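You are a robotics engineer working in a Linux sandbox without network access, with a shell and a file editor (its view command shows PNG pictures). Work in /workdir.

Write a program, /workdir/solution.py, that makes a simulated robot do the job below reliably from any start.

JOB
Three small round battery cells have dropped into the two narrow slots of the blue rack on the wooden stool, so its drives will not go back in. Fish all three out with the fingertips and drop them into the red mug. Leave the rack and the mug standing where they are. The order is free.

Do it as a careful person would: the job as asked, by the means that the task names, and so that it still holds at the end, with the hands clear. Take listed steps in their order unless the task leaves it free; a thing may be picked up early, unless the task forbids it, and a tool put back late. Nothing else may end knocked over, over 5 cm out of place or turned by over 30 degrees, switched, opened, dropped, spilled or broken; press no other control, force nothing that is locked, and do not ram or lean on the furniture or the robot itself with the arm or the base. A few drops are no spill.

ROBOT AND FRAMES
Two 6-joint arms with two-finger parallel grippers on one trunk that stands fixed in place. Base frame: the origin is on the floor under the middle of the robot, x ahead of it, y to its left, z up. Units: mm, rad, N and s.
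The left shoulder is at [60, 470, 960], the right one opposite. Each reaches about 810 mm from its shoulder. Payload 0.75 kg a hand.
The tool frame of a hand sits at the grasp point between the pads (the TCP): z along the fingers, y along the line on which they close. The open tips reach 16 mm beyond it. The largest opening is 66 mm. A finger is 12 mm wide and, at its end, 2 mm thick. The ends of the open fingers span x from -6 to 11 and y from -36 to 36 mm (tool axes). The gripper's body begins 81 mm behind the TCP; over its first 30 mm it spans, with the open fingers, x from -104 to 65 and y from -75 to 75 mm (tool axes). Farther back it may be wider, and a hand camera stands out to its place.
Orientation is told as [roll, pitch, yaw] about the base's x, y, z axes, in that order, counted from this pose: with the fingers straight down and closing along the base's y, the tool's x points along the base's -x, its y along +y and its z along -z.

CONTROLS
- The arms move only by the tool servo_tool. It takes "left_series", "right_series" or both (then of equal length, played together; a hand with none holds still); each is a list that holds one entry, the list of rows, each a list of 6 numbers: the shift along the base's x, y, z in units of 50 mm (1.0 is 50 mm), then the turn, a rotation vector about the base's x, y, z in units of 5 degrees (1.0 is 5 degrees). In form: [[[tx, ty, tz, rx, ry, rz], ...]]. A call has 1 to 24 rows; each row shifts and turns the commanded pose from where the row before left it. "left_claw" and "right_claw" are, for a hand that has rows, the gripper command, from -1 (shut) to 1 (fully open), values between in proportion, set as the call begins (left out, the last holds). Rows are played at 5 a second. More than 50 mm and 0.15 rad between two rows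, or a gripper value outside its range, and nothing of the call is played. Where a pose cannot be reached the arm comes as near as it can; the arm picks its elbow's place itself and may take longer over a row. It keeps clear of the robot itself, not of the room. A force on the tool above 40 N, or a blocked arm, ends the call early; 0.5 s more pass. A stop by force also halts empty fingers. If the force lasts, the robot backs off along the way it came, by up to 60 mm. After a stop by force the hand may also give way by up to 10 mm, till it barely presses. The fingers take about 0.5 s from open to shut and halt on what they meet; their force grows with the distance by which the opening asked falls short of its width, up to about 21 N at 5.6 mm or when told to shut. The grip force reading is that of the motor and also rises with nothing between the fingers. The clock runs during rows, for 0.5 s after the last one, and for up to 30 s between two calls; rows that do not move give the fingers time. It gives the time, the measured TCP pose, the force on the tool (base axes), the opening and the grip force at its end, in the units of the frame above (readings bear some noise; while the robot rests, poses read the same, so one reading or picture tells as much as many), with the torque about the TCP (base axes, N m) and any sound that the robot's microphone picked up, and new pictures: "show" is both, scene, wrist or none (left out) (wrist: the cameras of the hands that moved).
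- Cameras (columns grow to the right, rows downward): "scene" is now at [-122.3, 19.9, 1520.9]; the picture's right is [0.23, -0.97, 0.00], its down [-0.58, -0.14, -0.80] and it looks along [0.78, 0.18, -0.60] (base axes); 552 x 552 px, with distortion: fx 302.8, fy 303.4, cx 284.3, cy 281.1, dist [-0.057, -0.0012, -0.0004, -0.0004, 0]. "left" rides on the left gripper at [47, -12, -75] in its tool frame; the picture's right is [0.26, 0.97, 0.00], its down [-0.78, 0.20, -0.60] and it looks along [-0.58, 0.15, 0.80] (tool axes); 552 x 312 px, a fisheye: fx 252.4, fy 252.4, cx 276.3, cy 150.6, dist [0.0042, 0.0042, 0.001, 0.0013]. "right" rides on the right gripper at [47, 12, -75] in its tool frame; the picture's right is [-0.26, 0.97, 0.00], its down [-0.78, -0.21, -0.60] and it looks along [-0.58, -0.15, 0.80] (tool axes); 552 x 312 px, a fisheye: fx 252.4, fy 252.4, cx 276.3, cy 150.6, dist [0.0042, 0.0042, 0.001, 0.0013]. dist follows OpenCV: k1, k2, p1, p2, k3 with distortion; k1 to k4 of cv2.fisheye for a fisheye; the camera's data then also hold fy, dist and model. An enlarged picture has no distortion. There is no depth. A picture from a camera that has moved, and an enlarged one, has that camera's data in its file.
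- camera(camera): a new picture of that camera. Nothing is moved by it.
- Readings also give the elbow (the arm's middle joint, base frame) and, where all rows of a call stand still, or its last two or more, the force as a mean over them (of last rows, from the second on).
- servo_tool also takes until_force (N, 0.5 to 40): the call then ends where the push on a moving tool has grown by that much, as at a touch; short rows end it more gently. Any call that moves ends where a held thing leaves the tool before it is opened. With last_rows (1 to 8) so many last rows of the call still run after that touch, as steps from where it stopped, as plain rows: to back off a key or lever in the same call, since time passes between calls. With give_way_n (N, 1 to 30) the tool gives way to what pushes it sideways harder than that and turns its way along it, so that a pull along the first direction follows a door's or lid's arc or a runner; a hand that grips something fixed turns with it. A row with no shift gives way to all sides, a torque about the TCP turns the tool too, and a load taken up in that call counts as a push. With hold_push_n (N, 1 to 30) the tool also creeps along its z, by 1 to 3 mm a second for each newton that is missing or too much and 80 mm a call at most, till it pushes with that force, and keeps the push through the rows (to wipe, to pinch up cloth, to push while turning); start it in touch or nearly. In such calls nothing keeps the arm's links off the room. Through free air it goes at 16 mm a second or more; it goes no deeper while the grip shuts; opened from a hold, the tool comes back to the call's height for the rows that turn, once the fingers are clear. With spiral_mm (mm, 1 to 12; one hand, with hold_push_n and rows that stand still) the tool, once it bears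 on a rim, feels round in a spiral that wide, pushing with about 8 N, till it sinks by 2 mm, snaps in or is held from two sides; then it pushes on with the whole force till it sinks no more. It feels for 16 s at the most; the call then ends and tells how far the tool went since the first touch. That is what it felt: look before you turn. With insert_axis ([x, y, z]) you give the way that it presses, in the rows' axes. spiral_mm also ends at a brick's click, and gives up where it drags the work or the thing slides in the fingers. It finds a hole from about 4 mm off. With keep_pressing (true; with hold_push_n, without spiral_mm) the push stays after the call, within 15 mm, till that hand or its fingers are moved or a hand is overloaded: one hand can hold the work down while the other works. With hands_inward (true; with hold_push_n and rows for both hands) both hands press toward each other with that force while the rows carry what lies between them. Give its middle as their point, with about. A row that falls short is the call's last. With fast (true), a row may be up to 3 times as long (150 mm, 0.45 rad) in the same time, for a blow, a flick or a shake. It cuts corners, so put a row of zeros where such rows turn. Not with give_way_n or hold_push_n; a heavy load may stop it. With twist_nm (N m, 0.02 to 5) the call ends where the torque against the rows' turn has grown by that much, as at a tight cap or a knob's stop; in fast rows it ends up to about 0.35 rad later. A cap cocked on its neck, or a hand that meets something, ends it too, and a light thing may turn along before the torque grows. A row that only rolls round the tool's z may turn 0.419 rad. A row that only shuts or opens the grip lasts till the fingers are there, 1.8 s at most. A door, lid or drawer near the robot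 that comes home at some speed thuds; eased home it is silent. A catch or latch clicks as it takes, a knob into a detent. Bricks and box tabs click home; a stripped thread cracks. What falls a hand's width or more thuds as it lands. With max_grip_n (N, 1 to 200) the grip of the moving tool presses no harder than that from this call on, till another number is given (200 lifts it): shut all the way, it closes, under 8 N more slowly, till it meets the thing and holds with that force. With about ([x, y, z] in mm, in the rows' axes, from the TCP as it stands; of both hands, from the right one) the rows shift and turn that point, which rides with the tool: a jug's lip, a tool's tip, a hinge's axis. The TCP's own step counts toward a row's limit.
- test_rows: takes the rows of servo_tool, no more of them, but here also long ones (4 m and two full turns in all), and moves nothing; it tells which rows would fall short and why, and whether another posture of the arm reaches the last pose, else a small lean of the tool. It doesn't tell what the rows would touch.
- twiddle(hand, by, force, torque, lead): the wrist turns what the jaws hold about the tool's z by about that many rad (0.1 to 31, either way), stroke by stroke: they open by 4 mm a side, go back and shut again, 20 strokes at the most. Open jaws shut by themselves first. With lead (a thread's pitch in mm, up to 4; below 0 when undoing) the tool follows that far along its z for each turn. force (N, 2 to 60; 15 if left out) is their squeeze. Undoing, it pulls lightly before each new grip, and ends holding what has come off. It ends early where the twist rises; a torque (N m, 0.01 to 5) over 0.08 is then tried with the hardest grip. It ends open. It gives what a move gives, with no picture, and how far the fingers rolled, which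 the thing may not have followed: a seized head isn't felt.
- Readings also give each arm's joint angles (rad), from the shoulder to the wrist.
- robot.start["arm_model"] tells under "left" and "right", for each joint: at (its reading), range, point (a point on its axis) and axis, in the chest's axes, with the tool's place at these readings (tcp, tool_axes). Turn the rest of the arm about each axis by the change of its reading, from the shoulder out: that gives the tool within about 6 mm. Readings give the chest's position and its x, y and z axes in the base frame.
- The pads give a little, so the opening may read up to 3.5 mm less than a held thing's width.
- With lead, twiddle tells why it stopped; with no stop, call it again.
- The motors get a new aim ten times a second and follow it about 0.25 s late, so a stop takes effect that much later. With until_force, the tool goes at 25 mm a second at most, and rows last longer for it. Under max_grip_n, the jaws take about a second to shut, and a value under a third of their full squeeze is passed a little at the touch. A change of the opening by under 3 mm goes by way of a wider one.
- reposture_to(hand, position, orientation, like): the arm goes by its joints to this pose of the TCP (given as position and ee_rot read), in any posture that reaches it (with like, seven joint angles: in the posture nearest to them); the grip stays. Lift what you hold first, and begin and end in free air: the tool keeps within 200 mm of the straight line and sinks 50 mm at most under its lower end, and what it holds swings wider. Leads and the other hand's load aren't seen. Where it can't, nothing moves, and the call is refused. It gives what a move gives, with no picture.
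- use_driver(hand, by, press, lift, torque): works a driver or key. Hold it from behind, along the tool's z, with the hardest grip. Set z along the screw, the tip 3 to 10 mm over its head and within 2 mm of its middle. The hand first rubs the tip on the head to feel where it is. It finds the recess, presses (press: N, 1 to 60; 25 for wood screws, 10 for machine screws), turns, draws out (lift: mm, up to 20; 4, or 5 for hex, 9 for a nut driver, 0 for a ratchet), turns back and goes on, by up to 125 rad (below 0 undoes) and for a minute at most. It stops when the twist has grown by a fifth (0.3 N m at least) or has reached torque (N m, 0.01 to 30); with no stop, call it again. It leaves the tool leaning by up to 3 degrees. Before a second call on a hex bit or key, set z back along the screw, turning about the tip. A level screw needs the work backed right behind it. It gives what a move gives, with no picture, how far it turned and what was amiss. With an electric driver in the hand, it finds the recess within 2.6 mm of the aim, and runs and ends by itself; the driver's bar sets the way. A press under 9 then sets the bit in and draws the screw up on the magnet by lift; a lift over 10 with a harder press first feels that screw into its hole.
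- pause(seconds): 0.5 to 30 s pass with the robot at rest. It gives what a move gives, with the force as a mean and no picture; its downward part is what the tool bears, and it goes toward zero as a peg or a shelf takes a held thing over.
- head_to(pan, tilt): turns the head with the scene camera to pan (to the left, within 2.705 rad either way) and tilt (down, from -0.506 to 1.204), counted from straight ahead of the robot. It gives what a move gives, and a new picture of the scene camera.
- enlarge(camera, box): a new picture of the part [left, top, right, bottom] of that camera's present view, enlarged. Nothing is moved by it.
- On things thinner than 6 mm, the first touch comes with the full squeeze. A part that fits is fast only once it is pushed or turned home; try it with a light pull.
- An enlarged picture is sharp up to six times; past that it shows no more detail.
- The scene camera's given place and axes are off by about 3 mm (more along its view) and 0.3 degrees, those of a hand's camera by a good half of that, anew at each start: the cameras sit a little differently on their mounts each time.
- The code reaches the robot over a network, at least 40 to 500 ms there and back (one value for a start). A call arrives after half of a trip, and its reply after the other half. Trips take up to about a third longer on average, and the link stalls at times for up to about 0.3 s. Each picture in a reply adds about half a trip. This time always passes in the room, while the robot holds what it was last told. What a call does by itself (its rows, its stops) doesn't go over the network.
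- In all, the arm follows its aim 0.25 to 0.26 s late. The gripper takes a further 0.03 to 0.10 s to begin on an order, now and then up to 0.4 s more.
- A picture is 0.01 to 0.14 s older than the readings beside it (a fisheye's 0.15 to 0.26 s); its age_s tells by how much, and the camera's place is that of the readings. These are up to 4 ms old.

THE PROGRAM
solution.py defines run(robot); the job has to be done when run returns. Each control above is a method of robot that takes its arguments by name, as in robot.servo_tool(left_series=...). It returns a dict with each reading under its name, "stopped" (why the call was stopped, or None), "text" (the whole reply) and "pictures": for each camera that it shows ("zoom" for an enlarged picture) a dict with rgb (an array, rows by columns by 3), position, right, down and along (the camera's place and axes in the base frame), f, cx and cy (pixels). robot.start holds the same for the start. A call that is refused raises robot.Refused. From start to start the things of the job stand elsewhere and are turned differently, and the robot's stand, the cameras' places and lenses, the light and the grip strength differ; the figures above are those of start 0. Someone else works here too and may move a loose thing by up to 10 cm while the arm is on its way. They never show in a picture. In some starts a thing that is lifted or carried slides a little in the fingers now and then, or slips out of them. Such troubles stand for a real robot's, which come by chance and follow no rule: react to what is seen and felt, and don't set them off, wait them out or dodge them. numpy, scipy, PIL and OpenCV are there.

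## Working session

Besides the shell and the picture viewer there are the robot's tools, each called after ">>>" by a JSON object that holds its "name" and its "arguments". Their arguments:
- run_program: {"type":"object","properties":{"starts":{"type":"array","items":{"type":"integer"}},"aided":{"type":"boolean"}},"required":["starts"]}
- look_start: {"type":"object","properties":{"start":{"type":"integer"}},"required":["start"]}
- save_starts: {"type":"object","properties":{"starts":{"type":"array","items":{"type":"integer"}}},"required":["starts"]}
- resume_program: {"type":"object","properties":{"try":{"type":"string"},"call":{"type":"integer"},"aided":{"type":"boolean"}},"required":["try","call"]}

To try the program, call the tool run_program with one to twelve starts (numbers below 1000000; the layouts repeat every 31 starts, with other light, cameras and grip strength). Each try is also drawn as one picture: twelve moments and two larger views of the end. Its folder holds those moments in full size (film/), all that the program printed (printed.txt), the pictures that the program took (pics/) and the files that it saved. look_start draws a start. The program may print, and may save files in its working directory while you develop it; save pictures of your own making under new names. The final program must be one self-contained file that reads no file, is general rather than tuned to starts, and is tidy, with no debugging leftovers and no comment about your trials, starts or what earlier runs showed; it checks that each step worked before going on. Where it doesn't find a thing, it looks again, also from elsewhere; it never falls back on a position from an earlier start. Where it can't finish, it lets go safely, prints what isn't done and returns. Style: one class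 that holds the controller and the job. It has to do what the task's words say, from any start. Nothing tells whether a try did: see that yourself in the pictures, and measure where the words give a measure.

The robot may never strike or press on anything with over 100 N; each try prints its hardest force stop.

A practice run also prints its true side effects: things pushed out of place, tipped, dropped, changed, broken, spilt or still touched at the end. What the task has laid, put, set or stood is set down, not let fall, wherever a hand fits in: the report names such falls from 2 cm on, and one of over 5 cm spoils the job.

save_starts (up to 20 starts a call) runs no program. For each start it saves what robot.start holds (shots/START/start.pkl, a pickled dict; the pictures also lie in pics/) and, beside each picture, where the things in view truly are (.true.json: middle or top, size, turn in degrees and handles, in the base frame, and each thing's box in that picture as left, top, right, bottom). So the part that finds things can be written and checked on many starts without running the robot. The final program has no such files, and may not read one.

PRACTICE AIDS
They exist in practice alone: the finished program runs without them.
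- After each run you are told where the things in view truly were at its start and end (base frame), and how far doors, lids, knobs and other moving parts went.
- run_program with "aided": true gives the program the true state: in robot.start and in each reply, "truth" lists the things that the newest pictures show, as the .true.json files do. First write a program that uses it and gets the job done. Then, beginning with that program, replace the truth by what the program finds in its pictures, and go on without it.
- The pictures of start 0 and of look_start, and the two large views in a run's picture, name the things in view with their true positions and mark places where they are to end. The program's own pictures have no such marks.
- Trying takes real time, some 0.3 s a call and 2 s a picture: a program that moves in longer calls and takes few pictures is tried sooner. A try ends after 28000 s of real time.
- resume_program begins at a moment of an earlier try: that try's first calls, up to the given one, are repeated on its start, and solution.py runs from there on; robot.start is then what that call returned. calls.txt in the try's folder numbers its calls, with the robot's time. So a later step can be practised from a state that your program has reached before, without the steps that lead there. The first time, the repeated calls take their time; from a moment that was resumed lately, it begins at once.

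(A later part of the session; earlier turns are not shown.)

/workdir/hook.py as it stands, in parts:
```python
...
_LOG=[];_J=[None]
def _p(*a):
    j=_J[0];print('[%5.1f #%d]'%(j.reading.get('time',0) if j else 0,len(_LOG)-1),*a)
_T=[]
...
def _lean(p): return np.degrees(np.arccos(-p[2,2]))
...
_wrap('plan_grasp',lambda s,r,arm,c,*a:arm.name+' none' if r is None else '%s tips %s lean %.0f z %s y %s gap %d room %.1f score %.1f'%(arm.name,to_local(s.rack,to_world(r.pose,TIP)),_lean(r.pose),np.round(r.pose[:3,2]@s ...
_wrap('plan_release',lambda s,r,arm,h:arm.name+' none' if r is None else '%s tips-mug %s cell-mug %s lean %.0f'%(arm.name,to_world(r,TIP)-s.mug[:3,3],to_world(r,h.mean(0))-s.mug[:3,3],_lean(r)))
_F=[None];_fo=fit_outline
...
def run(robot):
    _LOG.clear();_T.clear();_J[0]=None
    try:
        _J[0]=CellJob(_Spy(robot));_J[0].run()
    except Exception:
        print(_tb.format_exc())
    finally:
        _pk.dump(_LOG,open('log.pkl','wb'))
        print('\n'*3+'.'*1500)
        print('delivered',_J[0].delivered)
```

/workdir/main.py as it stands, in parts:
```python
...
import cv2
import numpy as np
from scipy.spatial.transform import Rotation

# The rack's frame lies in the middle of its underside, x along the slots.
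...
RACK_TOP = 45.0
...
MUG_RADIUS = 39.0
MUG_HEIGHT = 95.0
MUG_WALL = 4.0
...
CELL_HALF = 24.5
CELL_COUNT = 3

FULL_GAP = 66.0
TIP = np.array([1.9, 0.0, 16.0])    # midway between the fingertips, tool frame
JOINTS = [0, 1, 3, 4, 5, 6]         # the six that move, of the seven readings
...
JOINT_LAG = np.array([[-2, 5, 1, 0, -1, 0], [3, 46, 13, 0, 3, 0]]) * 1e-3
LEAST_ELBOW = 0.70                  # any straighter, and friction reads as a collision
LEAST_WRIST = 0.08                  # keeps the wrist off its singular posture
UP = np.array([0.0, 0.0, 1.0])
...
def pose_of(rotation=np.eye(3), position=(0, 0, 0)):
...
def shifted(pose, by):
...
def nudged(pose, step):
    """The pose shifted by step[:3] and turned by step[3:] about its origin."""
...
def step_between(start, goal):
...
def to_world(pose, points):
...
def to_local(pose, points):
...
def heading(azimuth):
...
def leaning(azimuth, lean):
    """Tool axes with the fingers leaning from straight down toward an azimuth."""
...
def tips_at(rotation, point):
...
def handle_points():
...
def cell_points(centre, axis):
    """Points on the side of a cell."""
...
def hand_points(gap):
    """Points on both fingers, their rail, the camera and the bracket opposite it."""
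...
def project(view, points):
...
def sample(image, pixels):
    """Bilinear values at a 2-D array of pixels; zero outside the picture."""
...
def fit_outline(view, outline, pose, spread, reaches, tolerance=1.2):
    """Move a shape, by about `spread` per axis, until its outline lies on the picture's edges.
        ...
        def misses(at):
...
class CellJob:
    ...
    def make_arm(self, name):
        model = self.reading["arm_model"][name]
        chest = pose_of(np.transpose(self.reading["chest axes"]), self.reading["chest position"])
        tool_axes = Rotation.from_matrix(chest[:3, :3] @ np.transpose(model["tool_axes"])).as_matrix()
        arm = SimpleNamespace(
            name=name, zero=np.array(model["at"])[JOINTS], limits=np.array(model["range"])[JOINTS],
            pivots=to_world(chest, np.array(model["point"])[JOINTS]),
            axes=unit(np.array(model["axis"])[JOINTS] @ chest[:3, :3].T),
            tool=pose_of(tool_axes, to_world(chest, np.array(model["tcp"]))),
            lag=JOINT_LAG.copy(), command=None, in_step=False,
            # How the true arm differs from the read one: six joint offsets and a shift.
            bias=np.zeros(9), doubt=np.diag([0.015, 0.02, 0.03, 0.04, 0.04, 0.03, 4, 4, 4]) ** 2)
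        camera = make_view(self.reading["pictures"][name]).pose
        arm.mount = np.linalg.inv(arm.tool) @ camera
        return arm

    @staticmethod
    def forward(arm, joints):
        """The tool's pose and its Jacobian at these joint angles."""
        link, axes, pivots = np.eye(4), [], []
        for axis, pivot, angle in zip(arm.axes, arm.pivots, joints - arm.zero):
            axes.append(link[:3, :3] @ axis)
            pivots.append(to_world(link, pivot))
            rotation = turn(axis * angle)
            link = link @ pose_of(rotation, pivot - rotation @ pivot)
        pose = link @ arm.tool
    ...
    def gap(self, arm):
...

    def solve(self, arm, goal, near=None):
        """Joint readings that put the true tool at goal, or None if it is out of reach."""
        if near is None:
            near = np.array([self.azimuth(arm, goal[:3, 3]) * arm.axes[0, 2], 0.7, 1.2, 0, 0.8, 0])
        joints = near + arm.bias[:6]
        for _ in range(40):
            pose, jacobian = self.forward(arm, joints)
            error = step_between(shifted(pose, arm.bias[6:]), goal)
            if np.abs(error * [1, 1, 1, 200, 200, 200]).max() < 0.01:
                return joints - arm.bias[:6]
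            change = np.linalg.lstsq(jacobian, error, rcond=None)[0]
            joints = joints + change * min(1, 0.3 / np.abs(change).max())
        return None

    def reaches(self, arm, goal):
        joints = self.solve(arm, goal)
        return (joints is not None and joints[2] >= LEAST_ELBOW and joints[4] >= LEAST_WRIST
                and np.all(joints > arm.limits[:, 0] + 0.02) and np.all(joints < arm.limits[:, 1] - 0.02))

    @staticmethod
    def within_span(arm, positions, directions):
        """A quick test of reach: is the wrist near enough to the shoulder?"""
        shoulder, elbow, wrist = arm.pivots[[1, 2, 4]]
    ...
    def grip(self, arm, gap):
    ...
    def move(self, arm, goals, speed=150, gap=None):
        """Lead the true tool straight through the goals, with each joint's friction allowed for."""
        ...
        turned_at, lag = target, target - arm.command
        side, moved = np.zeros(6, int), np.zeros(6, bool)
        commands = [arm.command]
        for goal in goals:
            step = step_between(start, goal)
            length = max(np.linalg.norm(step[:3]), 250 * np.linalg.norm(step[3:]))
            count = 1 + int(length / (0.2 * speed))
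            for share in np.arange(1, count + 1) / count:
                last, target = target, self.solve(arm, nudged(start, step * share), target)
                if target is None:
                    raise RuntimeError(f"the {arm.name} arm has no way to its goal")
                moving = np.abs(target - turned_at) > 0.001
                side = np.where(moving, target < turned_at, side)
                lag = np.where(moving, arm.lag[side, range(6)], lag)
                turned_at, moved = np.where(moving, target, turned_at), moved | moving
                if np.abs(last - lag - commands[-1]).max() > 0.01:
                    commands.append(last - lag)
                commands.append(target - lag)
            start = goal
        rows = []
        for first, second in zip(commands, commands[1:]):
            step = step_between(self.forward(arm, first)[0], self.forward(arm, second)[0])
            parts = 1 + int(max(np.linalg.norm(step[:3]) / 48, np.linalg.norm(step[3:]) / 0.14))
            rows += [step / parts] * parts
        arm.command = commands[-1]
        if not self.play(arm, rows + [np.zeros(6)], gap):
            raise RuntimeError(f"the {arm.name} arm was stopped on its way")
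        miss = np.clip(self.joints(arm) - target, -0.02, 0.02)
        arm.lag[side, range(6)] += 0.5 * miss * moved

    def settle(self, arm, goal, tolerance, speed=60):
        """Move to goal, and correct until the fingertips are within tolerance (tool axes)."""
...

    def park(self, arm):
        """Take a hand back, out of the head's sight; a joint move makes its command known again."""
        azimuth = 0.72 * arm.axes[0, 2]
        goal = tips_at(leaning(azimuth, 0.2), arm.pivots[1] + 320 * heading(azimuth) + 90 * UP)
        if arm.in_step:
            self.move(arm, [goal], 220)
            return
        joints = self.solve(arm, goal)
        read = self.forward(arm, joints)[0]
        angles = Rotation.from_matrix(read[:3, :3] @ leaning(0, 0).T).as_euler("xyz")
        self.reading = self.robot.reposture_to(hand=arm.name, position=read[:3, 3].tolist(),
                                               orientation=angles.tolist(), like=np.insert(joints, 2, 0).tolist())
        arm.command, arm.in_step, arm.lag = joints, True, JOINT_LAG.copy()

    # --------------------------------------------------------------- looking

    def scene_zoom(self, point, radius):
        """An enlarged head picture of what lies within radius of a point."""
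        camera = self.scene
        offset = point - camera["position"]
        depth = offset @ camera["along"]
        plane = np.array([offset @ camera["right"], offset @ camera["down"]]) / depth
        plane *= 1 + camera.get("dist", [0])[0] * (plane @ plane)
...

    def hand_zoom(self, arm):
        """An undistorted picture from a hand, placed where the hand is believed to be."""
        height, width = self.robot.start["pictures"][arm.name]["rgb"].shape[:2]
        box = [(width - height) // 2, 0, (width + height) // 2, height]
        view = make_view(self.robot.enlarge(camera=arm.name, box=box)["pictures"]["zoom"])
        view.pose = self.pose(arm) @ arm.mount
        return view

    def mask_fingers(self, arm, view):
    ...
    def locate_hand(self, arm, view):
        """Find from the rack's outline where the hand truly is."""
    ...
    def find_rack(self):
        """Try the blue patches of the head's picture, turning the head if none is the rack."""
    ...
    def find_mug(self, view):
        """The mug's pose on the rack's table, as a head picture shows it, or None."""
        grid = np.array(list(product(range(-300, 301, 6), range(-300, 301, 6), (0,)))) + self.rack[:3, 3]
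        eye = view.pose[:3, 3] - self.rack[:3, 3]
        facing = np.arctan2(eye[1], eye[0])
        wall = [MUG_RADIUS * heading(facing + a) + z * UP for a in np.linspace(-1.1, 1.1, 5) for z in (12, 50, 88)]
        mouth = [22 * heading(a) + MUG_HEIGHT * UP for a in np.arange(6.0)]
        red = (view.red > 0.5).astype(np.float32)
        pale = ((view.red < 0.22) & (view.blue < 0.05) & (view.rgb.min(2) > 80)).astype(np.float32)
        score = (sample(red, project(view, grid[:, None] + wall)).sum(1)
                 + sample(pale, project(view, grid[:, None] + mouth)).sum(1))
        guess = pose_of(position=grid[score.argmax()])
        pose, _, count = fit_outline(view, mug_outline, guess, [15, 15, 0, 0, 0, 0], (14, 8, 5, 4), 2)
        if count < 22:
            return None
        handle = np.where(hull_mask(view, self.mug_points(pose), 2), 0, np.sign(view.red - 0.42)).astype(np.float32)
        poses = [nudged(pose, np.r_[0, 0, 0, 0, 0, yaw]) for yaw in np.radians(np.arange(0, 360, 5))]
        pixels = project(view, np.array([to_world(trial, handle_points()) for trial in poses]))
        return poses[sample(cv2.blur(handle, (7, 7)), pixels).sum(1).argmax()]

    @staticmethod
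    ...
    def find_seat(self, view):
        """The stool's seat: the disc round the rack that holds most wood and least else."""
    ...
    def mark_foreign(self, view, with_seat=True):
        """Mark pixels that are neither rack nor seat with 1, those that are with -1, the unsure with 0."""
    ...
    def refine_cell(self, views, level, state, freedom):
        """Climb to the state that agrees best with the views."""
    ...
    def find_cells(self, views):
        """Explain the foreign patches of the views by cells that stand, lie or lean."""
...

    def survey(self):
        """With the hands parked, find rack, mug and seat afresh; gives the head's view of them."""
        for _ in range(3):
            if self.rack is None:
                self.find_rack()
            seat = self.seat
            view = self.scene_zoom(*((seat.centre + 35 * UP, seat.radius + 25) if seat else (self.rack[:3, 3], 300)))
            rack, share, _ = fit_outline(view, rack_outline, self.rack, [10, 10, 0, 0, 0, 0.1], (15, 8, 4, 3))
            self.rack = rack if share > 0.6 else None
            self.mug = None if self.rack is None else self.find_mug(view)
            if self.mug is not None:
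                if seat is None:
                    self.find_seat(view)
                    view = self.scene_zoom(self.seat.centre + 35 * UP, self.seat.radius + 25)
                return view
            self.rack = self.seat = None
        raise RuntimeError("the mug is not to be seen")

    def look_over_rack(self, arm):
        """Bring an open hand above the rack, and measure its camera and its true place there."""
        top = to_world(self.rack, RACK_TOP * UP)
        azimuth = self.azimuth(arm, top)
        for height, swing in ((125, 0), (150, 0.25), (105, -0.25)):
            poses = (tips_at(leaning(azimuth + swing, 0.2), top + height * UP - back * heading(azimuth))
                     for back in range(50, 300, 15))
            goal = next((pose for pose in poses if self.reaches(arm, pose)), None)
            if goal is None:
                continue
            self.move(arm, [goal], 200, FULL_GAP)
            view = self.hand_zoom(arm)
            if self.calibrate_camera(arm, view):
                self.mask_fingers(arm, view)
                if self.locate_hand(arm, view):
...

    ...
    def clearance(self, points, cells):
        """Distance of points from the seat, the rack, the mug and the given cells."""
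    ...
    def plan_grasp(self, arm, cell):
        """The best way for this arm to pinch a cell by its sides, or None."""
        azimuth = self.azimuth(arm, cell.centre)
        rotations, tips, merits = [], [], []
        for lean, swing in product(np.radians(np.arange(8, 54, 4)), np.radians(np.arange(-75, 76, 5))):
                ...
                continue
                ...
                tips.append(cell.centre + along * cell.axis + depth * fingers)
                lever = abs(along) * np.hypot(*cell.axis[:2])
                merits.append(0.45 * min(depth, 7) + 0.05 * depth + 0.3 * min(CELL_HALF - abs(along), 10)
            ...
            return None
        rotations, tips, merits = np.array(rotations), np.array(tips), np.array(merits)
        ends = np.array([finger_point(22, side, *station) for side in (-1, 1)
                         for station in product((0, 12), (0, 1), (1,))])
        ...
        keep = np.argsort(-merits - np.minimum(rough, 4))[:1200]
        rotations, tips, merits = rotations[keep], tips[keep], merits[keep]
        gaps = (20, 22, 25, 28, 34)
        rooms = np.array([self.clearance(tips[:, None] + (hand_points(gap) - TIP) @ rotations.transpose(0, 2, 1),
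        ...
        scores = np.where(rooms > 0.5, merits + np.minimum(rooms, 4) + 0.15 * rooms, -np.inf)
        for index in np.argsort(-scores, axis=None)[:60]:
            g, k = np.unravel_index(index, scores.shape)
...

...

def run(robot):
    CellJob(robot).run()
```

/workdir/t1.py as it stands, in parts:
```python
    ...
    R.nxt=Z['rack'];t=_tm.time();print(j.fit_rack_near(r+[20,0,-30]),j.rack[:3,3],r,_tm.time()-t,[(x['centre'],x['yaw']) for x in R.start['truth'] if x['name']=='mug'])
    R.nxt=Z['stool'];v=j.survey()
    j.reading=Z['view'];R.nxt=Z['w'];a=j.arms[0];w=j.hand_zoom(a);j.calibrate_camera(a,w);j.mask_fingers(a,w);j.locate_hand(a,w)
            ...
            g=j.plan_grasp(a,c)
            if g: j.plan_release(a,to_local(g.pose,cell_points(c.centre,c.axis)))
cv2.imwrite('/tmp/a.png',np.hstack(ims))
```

```bash
cd /workdir && cp main.py main_v1.py && python3 - <<'E'
s=open('main.py').read()
def cut(a,b,new):
    global s
    i=s.index(a); j=s.index(b,i)
    s=s[:i]+new+s[j:]
s=s.replace("import numpy as np\nfrom scipy.spatial","import numpy as np\nfrom scipy.optimize import lsq_linear\nfrom scipy.spatial")
s=s.replace('''        arm = SimpleNamespace(
            name=name, zero=np.array(model["at"])[JOINTS], limits=np.array(model["range"])[JOINTS],''','''        limits = np.array(model["range"])[JOINTS].T + [[0.015], [-0.015]]
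        limits[0, [2, 4]] = LEAST_ELBOW, LEAST_WRIST
        arm = SimpleNamespace(
            name=name, zero=np.array(model["at"])[JOINTS], limits=limits,''')
s=s.replace("lag=JOINT_LAG.copy(), command=None, in_step=False,","lag=JOINT_LAG.copy(), command=None, in_step=False, parked=False, held=None,")
cut("    def solve(self, arm, goal","    @staticmethod\n    def within_span",'''    def solve(self, arm, goal, near=None):
        """Joint readings that bring the true tool nearest to goal, and by how much it misses.

        At the edge of the arm's reach the lean gives way before the position does.
        """
        if near is None:
            near = [self.azimuth(arm, goal[:3, 3]) * arm.axes[0, 2], 0.7, 1.2, 0, 0.8, 0]
        joints, weights = np.clip(near, *arm.limits), np.array([1, 1, 1, 30, 30, 30])
        for _ in range(30):
            pose, jacobian = self.forward(arm, joints + arm.bias[:6])
            error = weights * step_between(shifted(pose, arm.bias[6:]), goal)
            change = lsq_linear(np.vstack([weights[:, None] * jacobian, 3 * np.eye(6)]), np.r_[error, np.zeros(6)],
                                np.clip(arm.limits - joints, -0.3, 0.3), method="bvls").x
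            joints = joints + change
            if np.abs(change).max() < 1e-4:
                break
        return joints, np.linalg.norm(error)

    def reaches(self, arm, goal):
        return self.solve(arm, goal)[1] < 0.2

''')
s=s.replace('''                last, target = target, self.solve(arm, nudged(start, step * share), target)
                if target is None:
                    raise RuntimeError(f"the {arm.name} arm has no way to its goal")
''','''                last, target = target, self.solve(arm, nudged(start, step * share), target)[0]
''')
s=s.replace("        arm.command = commands[-1]\n","        arm.command, arm.parked = commands[-1], False\n")
cut("    def park(self, arm):","    # --------------------------------------------------------------- looking",'''    def park(self, arm):
        """Lift a hand clear and take it back, out of the head's sight."""
        if arm.parked:
            return
        azimuth = 0.72 * arm.axes[0, 2]
        goal = tips_at(leaning(azimuth, 0.2), arm.pivots[1] + 320 * heading(azimuth) + 90 * UP)
        if arm.command is not None:
            pose = self.pose(arm)
            rise = max(self.rack[2, 3] + MUG_HEIGHT + 75 - pose[2, 3], 0)
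            inward = -heading(self.azimuth(arm, pose[:3, 3]))
            self.move(arm, [shifted(pose, 0.4 * rise * UP), shifted(pose, rise * (UP + 0.3 * inward))], 90)
            self.move(arm, [goal], 220)
        if not arm.in_step:     # only after a move by the joints is the command known exactly
            joints = self.solve(arm, goal)[0]
            read = self.forward(arm, joints)[0]
            angles = Rotation.from_matrix(read[:3, :3] @ leaning(0, 0).T).as_euler("xyz")
            self.reading = self.robot.reposture_to(hand=arm.name, position=read[:3, 3].tolist(),
                                                   orientation=angles.tolist(), like=np.insert(joints, 2, 0).tolist())
            arm.command, arm.in_step, arm.lag = joints, True, JOINT_LAG.copy()
        arm.parked = True

''')
cut("    def survey(self):","    def look_over_rack",'''    def survey(self):
        """With the hands parked, find rack, mug and seat afresh; gives the head's view of them."""
        for _ in range(3):
            seat = self.seat
            if seat is None:
                self.find_rack()
            view = self.seat_zoom() if seat else self.scene_zoom(self.rack[:3, 3], 300)
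            self.rack, share, _ = fit_outline(view, rack_outline, self.rack, [10, 10, 0, 0, 0, 0.1], (15, 8, 4, 3))
            self.mug = self.find_mug(view) if share > 0.6 else None
            if self.mug is not None:
                if seat:
                    return view
                self.find_seat(view)
                return self.seat_zoom()
            self.seat = None
        raise RuntimeError("the mug is not to be seen")

''')
s=s.replace('''    def hand_zoom(self, arm):''','''    def seat_zoom(self):
        return self.scene_zoom(self.seat.centre + 35 * UP, self.seat.radius + 25)

    def hand_zoom(self, arm):''')
s=s.replace('''        poses = [nudged(pose, np.r_[0, 0, 0, 0, 0, yaw]) for yaw in np.radians(np.arange(0, 360, 5))]
        pixels = project(view, np.array([to_world(trial, handle_points()) for trial in poses]))
        return poses[sample(cv2.blur(handle, (7, 7)), pixels).sum(1).argmax()]
''','''        yaws = np.radians(np.arange(0, 360, 5))
        poses = [nudged(pose, np.r_[0, 0, 0, 0, 0, yaw]) for yaw in yaws]
        pixels = project(view, np.array([to_world(trial, handle_points()) for trial in poses]))
        return poses[(sample(cv2.blur(handle, (7, 7)), pixels).sum(1) + 0.5 * np.cos(yaws - facing)).argmax()]
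''')
cut("        for index in np.argsort(-scores, axis=None)[:60]:","def run(robot):",'''        best, tried = None, set()
        for index in np.argsort(-scores, axis=None):
            g, k = np.unravel_index(index, scores.shape)
            if scores[g, k] <= (best.score if best else -np.inf) or len(tried) == 20:
                break
            pose = tips_at(rotations[k], tips[k])
            if tuple(holds[k]) in tried or not self.reaches(arm, pose):
                continue
            tried.add(tuple(holds[k]))
            release = self.plan_release(arm, to_local(pose, cell_points(cell.centre, cell.axis)))
            if release and (best is None or scores[g, k] - release.risk > best.score):
                best = SimpleNamespace(arm=arm, cell=cell, pose=pose, gap=gaps[g], room=rooms[g, k],
                                       score=scores[g, k] - release.risk)
        return best

    def plan_release(self, arm, held):
        """A low pose that puts the held cell (points, tool frame) into the mug's mouth, or None."""
        mouth = to_world(self.mug, MUG_HEIGHT * UP)
        azimuth = self.azimuth(arm, mouth)
        shorts, heights = np.array(list(product(range(0, 21, 2), range(-38, 12, 2)))).T
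        options = []
        for lean in np.radians(np.arange(16, 76, 2)):
            rotation = leaning(azimuth, lean)
            cell = held @ rotation.T
            places = (mouth - np.r_[cell.mean(0)[:2], cell[:, 2].min()]
                      - np.outer(shorts, heading(azimuth)) + np.outer(heights, UP))
            rooms = MUG_RADIUS - MUG_WALL - np.linalg.norm((places[:, None] + cell - mouth)[..., :2], axis=-1).max(1)
            fit = np.flatnonzero((rooms > 3) & self.within_span(arm, places, rotation[:, 2]))
            hand = places[fit, None] + hand_points(24) @ rotation.T
            for k in fit[self.clearance(hand, self.cells).min(1) > 5]:
                merit = min(rooms[k], 12) - 0.3 * shorts[k] - 0.1 * places[k, 2] - 3 * lean
                options.append(SimpleNamespace(pose=pose_of(rotation, places[k]), merit=merit,
                                               risk=0.6 * max(9 - rooms[k], 0)))
        options.sort(key=lambda option: -option.merit)
        return next((option for option in options if self.reaches(arm, option.pose)), None)

    def next_grasp(self):
        """Look for the cells that are not yet in the mug; gives the best grasp of one, or None."""
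        for index, arm in enumerate(self.arms):
            views = [self.survey(), self.look_over_rack(arm)]
            self.mark_foreign(views[0])
            self.mark_foreign(views[1], with_seat=False)
            self.cells = self.find_cells(views)
            self.delivered = min(self.delivered, CELL_COUNT - len(self.cells))
            grasps = [self.plan_grasp(either, cell) for either in self.arms[index:] for cell in self.cells]
            best = max(filter(None, grasps), key=lambda grasp: grasp.score, default=None)
            if best and best.arm is arm:
                return best
            self.park(arm)
            if self.delivered == CELL_COUNT:
                break
        return None

    # ------------------------------------------------------------------- job

    def holding(self, arm):
        return 7 < self.gap(arm) < 18

    def pinch(self, grasp):
        """Close in on a cell by looks of the hand's camera, and shut the fingers on it."""
        arm, cell, goal = grasp.arm, grasp.cell, grasp.pose
        fingers = goal[:3, 2]
        free = (cell_points(cell.centre, cell.axis)[:, 2].max() + 7 - to_world(goal, TIP)[2]) / -fingers[2]
        self.move(arm, [shifted(goal, -(free + 45) * fingers), shifted(goal, -(free + 15) * fingers)], 120, grasp.gap)
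        for back in (free, free / 3, 0):
            view = self.hand_zoom(arm)
            self.mask_fingers(arm, view)
            if not self.locate_hand(arm, view) and cell.level > 0:
                raise RuntimeError("the rack is not where it was seen")
            self.mark_foreign(view, with_seat=cell.level == 0)
            seen = self.refine_cell([view], cell.level, cell.state, (1.5, 1.5, 0, 0))
            if seen.share < 0.5:
                raise RuntimeError("the cell is not where it was seen")
            goal, cell = shifted(goal, seen.centre - cell.centre), seen
            if not self.settle(arm, shifted(goal, -back * fingers), (2, 1.2, 4 if back else 2), 40):
                raise RuntimeError("the hand does not come to rest at the cell")
        self.grip(arm, 0)
        held = to_local(self.pose(arm), cell_points(cell.centre, cell.axis))
        arm.held = held - [0, held[:, 1].mean(), 0]
        if not self.holding(arm):
            raise RuntimeError("the fingers did not close on the cell")
        self.cells = [other for other in self.cells if other is not grasp.cell]

    def raised(self, arm, pose, level):
        """The pose, raised until the held cell hangs that high above the seat."""
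        return shifted(pose, max(self.rack[2, 3] + level - to_world(pose, arm.held)[:, 2].min(), 0) * UP)

    def lift(self, arm):
        pose = self.pose(arm)
        self.move(arm, [self.raised(arm, shifted(pose, 15 * UP), RACK_TOP + 6)], 70)
        self.move(arm, [self.raised(arm, pose, MUG_HEIGHT + 15)], 120)
        if not self.holding(arm):
            raise RuntimeError("the cell slipped out while it was lifted")
        view = self.hand_zoom(arm)
        self.mask_fingers(arm, view)
        self.locate_hand(arm, view)

    def deliver(self, arm):
        """Take the held cell to the mug and let go inside its mouth."""
        mug = self.find_mug(self.seat_zoom())
        if mug is None:
            raise RuntimeError("the mug is not to be seen")
        self.mug = mug
        release = self.plan_release(arm, arm.held)
        if release is None:
            raise RuntimeError("the mug is out of reach")
        self.move(arm, [self.raised(arm, release.pose, MUG_HEIGHT + 15)], 120)
        self.settle(arm, release.pose, (3, 3, 3), 60)
        self.hand_zoom(arm)
        self.seat_zoom()
        if not self.holding(arm):
            raise RuntimeError("the cell slipped out on the way to the mug")
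        self.grip(arm, 22)
        self.delivered += 1

    def run(self):
        for _ in range(MOST_ROUNDS):
            try:
                for arm in self.arms:
                    self.park(arm)
                arm = next(filter(self.holding, self.arms), None)
                if arm is None:
                    grasp = self.next_grasp()
                    if grasp is None:
                        break
                    arm = grasp.arm
                    self.pinch(grasp)
                    self.lift(arm)
                self.deliver(arm)
            except (RuntimeError, self.robot.Refused) as trouble:
                print(f"Trying again: {trouble}.")
        if self.delivered < CELL_COUNT:
            print(f"Not done: only {self.delivered} of {CELL_COUNT} cells are known to be in the mug.")


''')
s=s.replace("rotations, tips, merits = [], [], []","rotations, tips, holds, merits = [], [], [], []")
s=s.replace("                lever = abs(along)","                holds.append((along, depth))\n                lever = abs(along)")
s=s.replace("        rotations, tips, merits = np.array(rotations), np.array(tips), np.array(merits)\n","        rotations, tips, holds, merits = map(np.array, (rotations, tips, holds, merits))\n")
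s=s.replace("        rotations, tips, merits = rotations[keep], tips[keep], merits[keep]\n","        keep = keep[rough[keep] > -3]\n        rotations, tips, holds, merits = rotations[keep], tips[keep], holds[keep], merits[keep]\n")
s=s.replace("CELL_COUNT = 3\n","CELL_COUNT = 3\nMOST_ROUNDS = 12\n")
open('main.py','w').write(s)

h=open('hook.py').read()
h=h.replace("def _p(*a):\n    j=_J[0];print(","import builtins as _b\n_O=[];_S=[]\ndef _q(*a): _O.append(' '.join(map(str,a)))\ndef print(*a): _p('PRINT',*a);_S.append(' '.join(map(str,a)))\ndef _p(*a):\n    j=_J[0];_q(")
h=h.replace("""'%s tips-mug %s cell-mug %s lean %.0f'%(arm.name,to_world(r,TIP)-s.mug[:3,3],to_world(r,h.mean(0))-s.mug[:3,3],_lean(r)))""","""None if h is not arm.held else '%s tips-mug %s cell-mug %s lean %.0f risk %.1f'%(arm.name,to_world(r.pose,TIP)-s.mug[:3,3],to_world(r.pose,h.mean(0))-s.mug[:3,3],_lean(r.pose),r.risk))""")
h=h.replace("lambda s,r,arm,h:arm.name+' none' if r is None else","lambda s,r,arm,h:None if r is None else")
h=h[:h.index("        print('\\n'*3")]+"        open('log.txt','w').write('\\n'.join(_O)+'\\n')\n        _b.print('\\n'.join(_S)[-700:],'delivered',_J[0].delivered)\n"
h=h.replace("_T.clear();","_T.clear();_O.clear();_S.clear();")
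open('hook.py','w').write(h)
t=open('t1.py').read()
t=t.replace("            if g: j.plan_release(a,to_local(g.pose,cell_points(c.centre,c.axis)))\n","").replace("R.nxt=Z['stool'];v=j.survey()","R.nxt=Z['stool'];j.find_rack=lambda:0;v=j.survey()")+"_b.print('\\n'.join(_O))\n"
open('t1.py','w').write(t)
E
cat main.py hook.py > solution.py; python3 t1.py | grep -E 'plan_|rror' | cut -c1-200
```

```text
[  8.7 #-1] plan_grasp right tips [ 0.3 31.6 42.1] lean 8 z [0.01, 0.14, -0.99] y [-1.0, 0.01, -0.0] gap 22 room 4.6 score 10.9 (1.4s)
[  8.7 #-1] plan_grasp left none 
[  8.7 #-1] plan_grasp right tips [-30.2  31.9  37.8] lean 16 z [0.04, 0.27, -0.96] y [-0.99, 0.16, 0.0] gap 22 room 3.8 score 10.3 (1.5s)
[  8.7 #-1] plan_grasp left tips [-26.1  29.4  46.1] lean 40 z [0.64, -0.09, -0.77] y [0.14, 0.99, 0.0] gap 20 room 1.8 score 5.3 (0.6s)
[  8.7 #-1] plan_grasp right tips [30.4 33.2 37.9] lean 20 z [-0.06, 0.34, -0.94] y [-0.99, -0.17, 0.0] gap 22 room 3.8 score 9.8 (1.5s)
[  8.7 #-1] plan_grasp left none 
[  7.3 #-1] plan_grasp right tips [ 0.2 31.2 42.1] lean 8 z [0.01, 0.14, -0.99] y [-1.0, -0.0, -0.01] gap 22 room 4.4 score 11.0 (1.1s)
[  7.3 #-1] plan_grasp left tips [ 3.7 24.9 46.1] lean 32 z [0.51, -0.13, -0.85] y [0.86, 0.0, 0.52] gap 20 room 0.6 score 2.6 (0.9s)
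[  7.3 #-1] plan_grasp right tips [-30.1  32.7  37.9] lean 20 z [0.06, 0.34, -0.94] y [-0.99, 0.17, 0.0] gap 22 room 3.8 score 10.0 (1.1s)
[  7.3 #-1] plan_grasp left tips [-28.5  30.5  46.9] lean 24 z [0.4, 0.04, -0.91] y [-0.1, 1.0, 0.0] gap 20 room 3.1 score 6.1 (1.1s)
[  7.3 #-1] plan_grasp right tips [30.1 32.9 37.9] lean 20 z [-0.06, 0.34, -0.94] y [-0.99, -0.17, 0.0] gap 22 room 3.6 score 9.7 (1.1s)
[  7.3 #-1] plan_grasp left tips [35.3 31.1 46.5] lean 44 z [0.69, 0.07, -0.72] y [-0.1, 0.99, 0.0] gap 20 room 1.6 score 4.7 (0.6s)
[  7.6 #-1] plan_grasp right tips [-0.1 33.6 42.9] lean 24 z [-0.02, 0.41, -0.91] y [-1.0, -0.0, 0.02] gap 22 room 4.6 score 10.4 (0.8s)
[  7.6 #-1] plan_grasp left tips [ 3.6 24.6 46.1] lean 32 z [0.51, -0.14, -0.85] y [0.86, 0.0, 0.52] gap 20 room 0.6 score 2.6 (0.9s)
[  7.6 #-1] plan_grasp right tips [-29.9  33.3  38.1] lean 24 z [0.07, 0.4, -0.91] y [-0.99, 0.17, 0.0] gap 22 room 3.7 score 9.7 (0.9s)
[  7.6 #-1] plan_grasp left tips [-28.3  30.7  46.9] lean 24 z [0.41, 0.03, -0.91] y [-0.09, 1.0, 0.0] gap 20 room 3.1 score 6.2 (1.1s)
[  7.6 #-1] plan_grasp right tips [30.6 34.1 42.3] lean 28 z [-0.04, 0.47, -0.88] y [-1.0, -0.09, 0.0] gap 22 room 4.0 score 8.9 (0.9s)
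[  7.6 #-1] plan_grasp left tips [35.7 31.6 46.5] lean 44 z [0.68, 0.12, -0.72] y [-0.17, 0.99, 0.0] gap 20 room 1.7 score 4.7 (0.6s)
[  7.3 #-1] plan_grasp right tips [ 0.3 28.6 45.6] lean 24 z [0.02, 0.41, -0.91] y [-1.0, 0.0, -0.02] gap 25 room 5.6 score 10.0 (2.2s)
[  7.3 #-1] plan_grasp left tips [ 3.6 24.5 46.1] lean 32 z [0.5, -0.19, -0.85] y [0.86, -0.0, 0.5] gap 20 room 0.9 score 3.0 (0.9s)
[  7.3 #-1] plan_grasp right tips [-30.1  33.1  38.1] lean 24 z [0.07, 0.4, -0.91] y [-0.99, 0.17, 0.0] gap 22 room 3.6 score 9.6 (0.8s)
[  7.3 #-1] plan_grasp left tips [-28.5  30.5  46.9] lean 24 z [0.41, 0.03, -0.91] y [-0.08, 1.0, 0.0] gap 20 room 3.2 score 6.3 (1.1s)
[  7.3 #-1] plan_grasp right tips [30.1 33.3 40.1] lean 28 z [-0.08, 0.46, -0.88] y [-0.98, -0.18, 0.0] gap 22 room 4.2 score 8.9 (0.8s)
[  7.3 #-1] plan_grasp left tips [35.3 31.8 46.5] lean 44 z [0.69, 0.12, -0.72] y [-0.17, 0.99, 0.0] gap 20 room 1.5 score 4.5 (0.7s)
```

>>> {"name": "run_program", "arguments": {"starts": [0,1,4,5,6,23,30,9], "aided": true}}

```text
start 0: the program ran to its end; ended at 128 s after 91 calls; force stops 0; side effects: none; picture: runs/011_start0/film.png
truly, at the start (base frame, mm): rechargeable cell middle [530.0, -7.0, 769.0], turned -45.0 degrees; mug middle [606.0, 80.0, 786.0], turned 115.0 degrees; rechargeable cell middle [488.0, 35.0, 769.0], turned -45.0 degrees; rechargeable cell middle [509.0, 14.0, 791.0], turned -45.0 degrees; disk rack middle [488.0, -7.0, 761.0], turned -45.0 degrees
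truly, at the end (base frame, mm): mug middle [606.0, 80.0, 786.0], turned 115.0 degrees; disk rack middle [488.0, -7.0, 761.0], turned -45.0 degrees
Trying again: the mug is not to be seen.
Trying again: the mug is not to be seen. delivered 3

start 1: the program ran to its end; ended at 199 s after 93 calls; force stops 0; side effects: cell is still touched; picture: runs/011_start1/film.png
truly, at the start (base frame, mm): rechargeable cell middle [566.0, -42.0, 769.0], turned -45.0 degrees; mug middle [609.0, 85.0, 786.0], turned -167.0 degrees; rechargeable cell middle [523.0, 0.0, 769.0], turned -45.0 degrees; rechargeable cell middle [544.0, -22.0, 791.0], turned -45.0 degrees; disk rack middle [523.0, -42.0, 761.0], turned -45.0 degrees
truly, at the end (base frame, mm): rechargeable cell middle [618.0, 75.0, 856.0], turned -61.0 degrees; mug middle [609.0, 85.0, 786.0], turned -167.0 degrees; rechargeable cell middle [544.0, -22.0, 791.0], turned -45.0 degrees; disk rack middle [523.0, -42.0, 761.0], turned -45.0 degrees; bar stool middle [566.0, 0.0, 368.0], turned -45.0 degrees
Trying again: the right arm was stopped on its way.
Trying again: the right arm was stopped on its way.
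Trying again: the right arm was stopped on its way.
Trying again: the right arm was stopped on its way.
Trying again: the right arm was stopped on its way.
Trying again: the right arm was stopped on its way.
Trying again: the right arm was stopped on its way.
Trying again: the right arm was stopped on its way.
Trying again: the right arm was stopped on its way.
Trying again: the right arm was stopped on its way.
Trying again: the right arm was stopped on its way.
Not done: only 1 of 3 cells are known to be in the mug. delivered 1

start 4: the program ran to its end; ended at 131 s after 87 calls; force stops 0; side effects: none; picture: runs/011_start4/film.png
truly, at the start (base frame, mm): rechargeable cell middle [530.0, -7.0, 769.0], turned -45.0 degrees; mug middle [603.0, 96.0, 786.0], turned 61.0 degrees; rechargeable cell middle [488.0, 35.0, 769.0], turned -45.0 degrees; rechargeable cell middle [509.0, 14.0, 791.0], turned -45.0 degrees; disk rack middle [488.0, -7.0, 761.0], turned -45.0 degrees
truly, at the end (base frame, mm): mug middle [603.0, 96.0, 786.0], turned 61.0 degrees; disk rack middle [488.0, -7.0, 761.0], turned -45.0 degrees
Trying again: the mug is not to be seen. delivered 3

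start 5: the program ran to its end; ended at 129 s after 86 calls; force stops 0; side effects: none; picture: runs/011_start5/film.png
truly, at the start (base frame, mm): rechargeable cell middle [601.0, -78.0, 769.0], turned -45.0 degrees; mug middle [600.0, 73.0, 786.0], turned -47.0 degrees; rechargeable cell middle [559.0, -35.0, 769.0], turned -45.0 degrees; rechargeable cell middle [579.0, -57.0, 791.0], turned -45.0 degrees; disk rack middle [559.0, -78.0, 761.0], turned -45.0 degrees
truly, at the end (base frame, mm): rechargeable cell middle [584.0, 76.0, 791.0], turned -42.0 degrees; mug middle [600.0, 73.0, 786.0], turned -47.0 degrees; rechargeable cell middle [592.0, 82.0, 761.0], turned 48.0 degrees; rechargeable cell middle [588.0, 100.0, 753.0], turned 89.0 degrees; disk rack middle [559.0, -78.0, 761.0], turned -45.0 degrees
 delivered 3

start 6: the program ran to its end; ended at 145 s after 78 calls; force stops 0; side effects: none; picture: runs/011_start6/film.png
truly, at the start (base frame, mm): rechargeable cell middle [566.0, -42.0, 769.0], turned -45.0 degrees; mug middle [617.0, 88.0, 786.0], turned 126.0 degrees; rechargeable cell middle [523.0, 0.0, 769.0], turned -45.0 degrees; rechargeable cell middle [544.0, -21.0, 791.0], turned -45.0 degrees; disk rack middle [523.0, -42.0, 761.0], turned -45.0 degrees
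truly, at the end (base frame, mm): rechargeable cell middle [615.0, 83.0, 753.0], turned 145.0 degrees; mug middle [617.0, 88.0, 786.0], turned 126.0 degrees; rechargeable cell middle [626.0, 70.0, 758.0], turned -58.0 degrees; rechargeable cell middle [635.0, 60.0, 753.0], turned -63.0 degrees; disk rack middle [523.0, -42.0, 761.0], turned -45.0 degrees
 delivered 3

start 23: the program ran to its end; ended at 138 s after 87 calls; force stops 0; side effects: none; picture: runs/011_start23/film.png
truly, at the start (base frame, mm): rechargeable cell middle [530.0, -7.0, 769.0], turned -45.0 degrees; mug middle [599.0, 79.0, 786.0], turned -141.0 degrees; rechargeable cell middle [488.0, 35.0, 769.0], turned -45.0 degrees; rechargeable cell middle [509.0, 14.0, 791.0], turned -45.0 degrees; disk rack middle [488.0, -7.0, 761.0], turned -45.0 degrees
truly, at the end (base frame, mm): mug middle [599.0, 78.0, 786.0], turned -141.0 degrees; disk rack middle [488.0, -7.0, 761.0], turned -45.0 degrees
Trying again: the mug is not to be seen. delivered 3

start 30: the program ran to its end; ended at 108 s after 81 calls; force stops 0; side effects: none; picture: runs/011_start30/film.png
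truly, at the start (base frame, mm): rechargeable cell middle [566.0, -42.0, 769.0], turned -45.0 degrees; mug middle [641.0, 76.0, 786.0], turned 59.0 degrees; rechargeable cell middle [523.0, 0.0, 769.0], turned -45.0 degrees; rechargeable cell middle [544.0, -22.0, 791.0], turned -45.0 degrees; disk rack middle [523.0, -42.0, 761.0], turned -45.0 degrees
truly, at the end (base frame, mm): mug middle [641.0, 76.0, 786.0], turned 59.0 degrees; disk rack middle [523.0, -42.0, 761.0], turned -45.0 degrees
 delivered 3

start 9: the program ran to its end; ended at 115 s after 79 calls; force stops 0; side effects: none; picture: runs/011_start9/film.png
truly, at the start (base frame, mm): mug middle [565.0, 31.0, 786.0], turned 119.0 degrees; rechargeable cell middle [488.0, -35.0, 769.0], turned -45.0 degrees; rechargeable cell middle [509.0, -57.0, 791.0], turned -45.0 degrees; disk rack middle [488.0, -78.0, 761.0], turned -45.0 degrees
truly, at the end (base frame, mm): mug middle [565.0, 31.0, 786.0], turned 119.0 degrees; disk rack middle [488.0, -78.0, 761.0], turned -45.0 degrees
 delivered 3
```

```bash
cd /workdir && grep -v -E 'refine_cell|locate_hand' runs/011_start1/log.txt | cut -c1-330 | head -64
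```

```text
[  3.2 #3] TRUTH cell [566. -42. 769.] yaw -45.0 tilt 0 | mug [609.  85. 786.] yaw -167.0 tilt 0 | cell [523.   0. 769.] yaw -45.0 tilt 0 | cell [544. -22. 791.] yaw -45.0 tilt 90 | rack [523. -42. 761.] yaw -45.0 tilt 0
[  4.4 #5] find_mug [623.6  86.6 742.5] yaw 180 box-middle [604.6  86.6 742.5] rel [-21.  165.1   0. ] 
[  4.4 #5] find_seat [-7.1 49.5  0. ] r 160 
[  4.4 #6] survey rack [521.7 -45.  742.5] yaw -45.0 (0.5s)
[  8.8 #7] move r tips [ -1.2 -48.8 170.5] lean 11 err [-1.3 -0.8 -0.2] q [0.74, 0.7, 0.95, -0.0, 1.29, 0.0] F 24 gap 66.0 
[  8.8 #8] TRUTH stool [566.   0. 368.] yaw -45.0 tilt 0
[  8.8 #8] calibrate_camera True [ 48.3  12.5 -75.2] share 0.93 
[  8.8 #8] find_cells [ 0.1 30.1 52. ] ax[0.0, 1.0, 0.0] lv45 sup1236 sh1.00 | [-30.7  30.   30.5] ax[0.0, 0.0, 1.0] lv6 sup642 sh0.95 | [30.2 30.6 30.5] ax[0.0, 0.0, 1.0] lv6 sup654 sh0.99 (1.5s)
[  8.8 #8] plan_grasp right tips [ 0.2 22.6 49.4] lean 28 z [0.02, 0.47, -0.88] y [-1.0, 0.0, -0.02] gap 22 room 4.0 score 5.2 (5.8s)
[  8.8 #8] plan_grasp right tips [-30.2  32.8  38.1] lean 24 z [0.07, 0.4, -0.91] y [-0.99, 0.17, 0.0] gap 22 room 3.5 score 9.2 (1.5s)
[  8.8 #8] plan_grasp right tips [29.7 33.4 38.1] lean 24 z [-0.07, 0.4, -0.91] y [-0.98, -0.18, 0.0] gap 22 room 3.5 score 9.2 (1.5s)
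[  8.8 #8] plan_grasp left tips [ 3.7 25.1 46.1] lean 32 z [0.51, -0.14, -0.85] y [0.86, -0.0, 0.52] gap 20 room 0.6 score 2.6 (0.9s)
[  8.8 #8] plan_grasp left tips [-28.6  30.   46.9] lean 24 z [0.41, -0.0, -0.91] y [0.01, 1.0, 0.0] gap 20 room 3.1 score 6.3 (1.2s)
[  8.8 #8] plan_grasp left tips [35.  31.4 46.5] lean 44 z [0.69, 0.11, -0.72] y [-0.16, 0.99, 0.0] gap 20 room 1.8 score 4.9 (0.7s)
[ 24.9 #9] move r tips [-33.1  13.   75.1] lean 24 err [ 3.3 -0.5 -0.8] q [0.82, 0.91, 0.95, -0.1, 0.88, 0.25] F 23 gap 21.8 
[ 26.8 #11] move r tips [-32.4  22.4  61.6] lean 24 err [-0.2  0.4  0.5] q [0.82, 0.97, 0.88, -0.1, 0.89, 0.25] F 26 gap 21.8 
[ 28.9 #13] move r tips [-30.2  29.4  45.5] lean 24 err [-0.5 -0.3  0.8] q [0.82, 1.03, 0.82, -0.1, 0.89, 0.25] F 28 gap 21.8 
[ 30.8 #15] move r tips [-29.6  31.4  37.1] lean 24 err [ 1.5 -0.4  0.4] q [0.82, 1.05, 0.8, -0.11, 0.89, 0.26] F 26 gap 21.8 
[ 32.4 #16] grip 0 gap 12.7 force 24.2 
[ 34.3 #17] move r tips [-29.1  32.4  76.1] lean 24 err [ 2.4 -0.5  5.7] q [0.82, 1.01, 0.75, -0.1, 0.98, 0.24] F 10 gap 12.7 
[ 35.9 #18] move r tips [-28.8  33.4 139. ] lean 25 err [-0.2 -0.7  2.5] q [0.82, 0.93, 0.7, -0.1, 1.08, 0.23] F 9 gap 12.7 
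[ 35.9 #19] TRUTH cell [526.   1. 871.] yaw -45.0 tilt 2
[ 35.9 #20] find_mug [624.   86.6 742.5] yaw 175 box-middle [605.1  88.2 742.5] rel [-20.7 165.4   0. ] 
[ 35.9 #20] plan_release right tips-mug [ -5.   -5.  133.5] cell-mug [ -2.8  -2.8 127. ] lean 70 risk 0.3 (0.6s)
[ 40.3 #21] move r tips [-20.9 156.7 132.2] lean 69 err [6.5 0.1 0.7] q [0.78, 1.14, 0.71, -0.05, 0.09, 0.05] F 26 gap 12.7 
[ 41.7 #22] move r tips [-21.3 157.7 133.3] lean 69 err [ 0.4  0.6 -0.5] q [0.78, 1.14, 0.7, 0.0, 0.09, 0.0] F 31 gap 12.7 
[ 41.7 #23] TRUTH cell [623.  86. 866.] yaw -38.0 tilt 45
[ 41.7 #25] !! servo_tool None ['heard: thud']
[ 44.9 #25] grip 22 gap 21.6 force 0.0 
[ 46.6 #26] move r tips [-20.1 149.1 161.9] lean 69 err [ 0.6 -1.1  0.3] q [0.78, 1.04, 0.8, -0.01, 0.09, 0.01] F 35 gap 21.6 
[ 50.2 #27] move r tips [  -5.2 -308.4  318.4] lean 13 err [ -1.4   0.1 -10.9] q [0.71, -0.28, 1.83, 0.02, 1.35, -0.02] F 13 gap 21.6 
[ 50.2 #28] TRUTH cell [624.  88. 753.] yaw -52.0 tilt 90
[ 50.2 #28] find_mug [623.6  86.  742.5] yaw 175 box-middle [604.7  87.7 742.5] rel [-20.6 165.1   0. ] 
[ 50.2 #28] survey rack [521.3 -45.3 742.5] yaw -45.0 
[ 53.4 #29] move r tips [ -0.6 -48.8 171.7] lean 12 err [-1.6 -1.5 -1.4] q [0.74, 0.71, 0.94, -0.0, 1.28, -0.0] F 24 gap 65.8 
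[ 53.4 #30] calibrate_camera True [ 48.3  12.4 -75. ] share 0.92 
[ 53.4 #30] find_cells [-0.  30.1 52. ] ax[-0.0, 1.0, 0.0] lv45 sup1234 sh1.00 | [30.3 31.  30.5] ax[0.0, 0.0, 1.0] lv6 sup663 sh0.98 (0.7s)
[ 53.4 #30] plan_grasp right tips [ 0.  22.1 49.2] lean 20 z [0.01, 0.34, -0.94] y [-1.0, -0.0, -0.01] gap 22 room 3.7 score 4.9 (4.4s)
[ 53.4 #30] plan_grasp right tips [29.8 33.8 38.1] lean 24 z [-0.07, 0.4, -0.91] y [-0.98, -0.18, 0.0] gap 22 room 3.7 score 9.4 (1.2s)
[ 53.4 #30] plan_grasp left tips [ 5.2 29.1 43.5] lean 32 z [0.52, -0.1, -0.85] y [0.85, 0.0, 0.52] gap 25 room 5.9 score 7.3 (0.8s)
[ 53.4 #30] plan_grasp left tips [35.1 31.8 46.5] lean 44 z [0.69, 0.11, -0.72] y [-0.16, 0.99, 0.0] gap 20 room 1.4 score 4.4 (0.6s)
[ 64.0 #31] move r tips [33.1 17.3 73.2] lean 24 err [ 1.1 -0.4  2.2] q [0.66, 0.95, 0.87, 0.15, 0.93, -0.37] F 23 gap 21.6 
[ 65.8 #33] move r tips [32.4 22.5 61.4] lean 24 err [ 0.4 -1.1  0.5] q [0.66, 0.98, 0.85, 0.16, 0.9, -0.38] F 22 gap 21.6 
[ 67.9 #35] move r tips [29.2 29.4 47. ] lean 24 err [-0.8  0.8 -0.7] q [0.66, 1.04, 0.78, 0.15, 0.92, -0.36] F 28 gap 21.6 
[ 69.8 #37] move r tips [29.3 30.9 37.3] lean 24 err [1.3 0.6 0.3] q [0.67, 1.07, 0.76, 0.15, 0.91, -0.37] F 26 gap 21.6 
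[ 71.4 #38] grip 0 gap 12.7 force 24.4 
[ 73.4 #39] move r tips [27.8 31.8 75.6] lean 24 err [3.3 1.5 6.7] q [0.67, 1.02, 0.72, 0.15, 1.0, -0.36] F 9 gap 12.7 
[ 75.2 #40] move r tips [ 28.9  34.  142.3] lean 26 err [-1.7  0.1  0.5] q [0.67, 0.93, 0.69, 0.14, 1.08, -0.33] F 27 gap 12.7 
[ 75.2 #41] TRUTH cell [567. -40. 874.] yaw -45.0 tilt 2
[ 75.2 #42] find_mug [623.6  86.  742.5] yaw 175 box-middle [604.7  87.7 742.5] rel [-20.6 165.1   0. ] 
[ 75.2 #42] plan_release right tips-mug [ -2.7  -2.6 111.2] cell-mug [  0.    0.  103.9] lean 74 risk 0.0 
[ 75.2 #43] !! servo_tool None ["right hand out of reach, approached as far as the arm can: row 10 (row 10: the arm can't take that pose from this posture; short by 10.0 mm and 0.07 rad)"]
[ 78.9 #43] PRINT Trying again: the right arm was stopped on its way.
[ 80.8 #44] move r tips [-18.8 145.5 173.8] lean 70 err [-12.3   0.8  -0.3] q [0.76, 1.0, 0.85, 0.67, 0.08, -0.67] F 22 gap 12.7 
[ 84.2 #45] move r tips [  -6.  -308.2  326.1] lean 15 err [ -2.6   1.2 -18.5] q [0.72, -0.3, 1.83, 0.01, 1.34, -0.01] F 14 gap 12.7 
[ 85.2 #47] TRUTH cell [ 300. -260. 1040.] yaw -62.0 tilt 12
[ 85.2 #47] find_mug [623.6  86.  742.5] yaw 175 box-middle [604.7  87.7 742.5] rel [-20.6 165.1   0. ] 
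[ 85.2 #47] plan_release right tips-mug [ -2.7  -2.6 111.2] cell-mug [  0.    0.  103.9] lean 74 risk 0.0 
[ 85.2 #48] !! servo_tool None ["right hand out of reach, approached as far as the arm can: row 22 (row 22: the arm can't take that pose from this posture; short by 17.0 mm and 0.087 rad)"]
[ 91.3 #48] PRINT Trying again: the right arm was stopped on its way.
[ 93.0 #49] move r tips [-18.5 141.3 167.1] lean 69 err [-5.3  0.5  0.1] q [0.79, 0.99, 0.88, -0.72, 0.08, 0.74] F 18 gap 12.7 
[ 96.4 #50] move r tips [  -8.1 -306.9  324.8] lean 14 err [ -3.5   3.4 -16.9] q [0.73, -0.28, 1.82, 0.01, 1.35, 0.0] F 14 gap 12.7 
[ 97.4 #52] TRUTH cell [ 299. -261. 1037.] yaw -63.0 tilt 16
[ 97.4 #52] find_mug [623.6  86.  742.5] yaw 175 box-middle [604.7  87.7 742.5] rel [-20.6 165.1   0. ] 
```

```bash
cd /workdir && grep -E 'TRUTH|plan_release' runs/011_start5/log.txt | cut -c1-200; grep -B3 PRINT runs/011_start0/log.txt | cut -c1-200; ls runs/011_start0/pics | head -30 | tr '\n' ' '
```

```text
[  3.3 #3] TRUTH cell [601. -78. 769.] yaw -45.0 tilt 0 | mug [600.  73. 786.] yaw -47.0 tilt 0 | cell [559. -35. 769.] yaw -45.0 tilt 0 | cell [579. -57. 791.] yaw -45.0 tilt 90 | rack [559. -78. 761
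[  9.0 #8] TRUTH stool [601. -35. 368.] yaw -45.0 tilt 0
[ 35.5 #25] TRUTH cell [579. -57. 856.] yaw -45.0 tilt 89
[ 35.5 #26] plan_release right tips-mug [ 7.3  7.6 99.4] cell-mug [  0.    0.  104.4] lean 66 risk 0.0 
[ 40.7 #29] TRUTH cell [588.  84. 841.] yaw -52.0 tilt 48
[ 48.7 #34] TRUTH cell [591.  90. 753.] yaw 95.0 tilt 90
[ 73.2 #50] TRUTH cell [559. -34. 877.] yaw -45.0 tilt 2
[ 73.2 #51] plan_release right tips-mug [ -0.5  -0.5 100. ] cell-mug [ 0.   0.  91.2] lean 58 risk 0.0 
[ 80.2 #55] TRUTH cell [589.  85. 830.] yaw -40.0 tilt 33
[ 87.8 #60] TRUTH cell [592.  82. 761.] yaw 46.0 tilt 109 | cell [588. 100. 753.] yaw 89.0 tilt 90
[106.3 #73] TRUTH cell [599. -78. 873.] yaw -45.0 tilt 0
[106.3 #74] plan_release right tips-mug [ 0.2  0.2 98.5] cell-mug [ 0.   0.  89.7] lean 58 risk 0.0 
[112.1 #77] TRUTH cell [590.  83. 828.] yaw -40.0 tilt 30
[120.6 #82] TRUTH cell [584.  76. 791.] yaw -42.0 tilt 54
[ 26.1 #19] TRUTH cell [508.  13. 850.] yaw -44.0 tilt 90
[ 26.1 #19] locate_hand True share 0.90 n 69 tips [ -0.3  32.9 101. ] bias [ 12.   8.  -6. -47.  -8.  12.] [-3.6  4.8 -4.9] 
[ 26.1 #20] find_mug none 
[ 26.1 #20] PRINT Trying again: the mug is not to be seen.
--
[ 71.4 #50] TRUTH cell [490.  36. 875.] yaw -45.0 tilt 2
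[ 71.4 #50] locate_hand True share 0.98 n 61 tips [-29.7  36.1 138.4] bias [ 12.   6.   2. -46.  -7.  10.] [-2.6  6.9 -3.6] 
[ 71.4 #51] find_mug none 
[ 71.4 #51] PRINT Trying again: the mug is not to be seen.
000_left.json 000_left.png 000_right.json 000_right.png 000_scene.json 000_scene.png 003_scene.json 003_scene.png 004_zoom.json 004_zoom.png 005_zoom.json 005_zoom.png 006_zoom.json 006_zoom.png 008_zoom.json 008_zoom.png 011_zoom.json 011_zoom.png 013_zoom.json 013_zoom.png 015_zoom.json 015_zoom.png 021_zoom.json 021_zoom.png 022_zoom.json 022_zoom.png 026_zoom.json 026_zoom.png 030_zoom.json 030_zoom.png 
```

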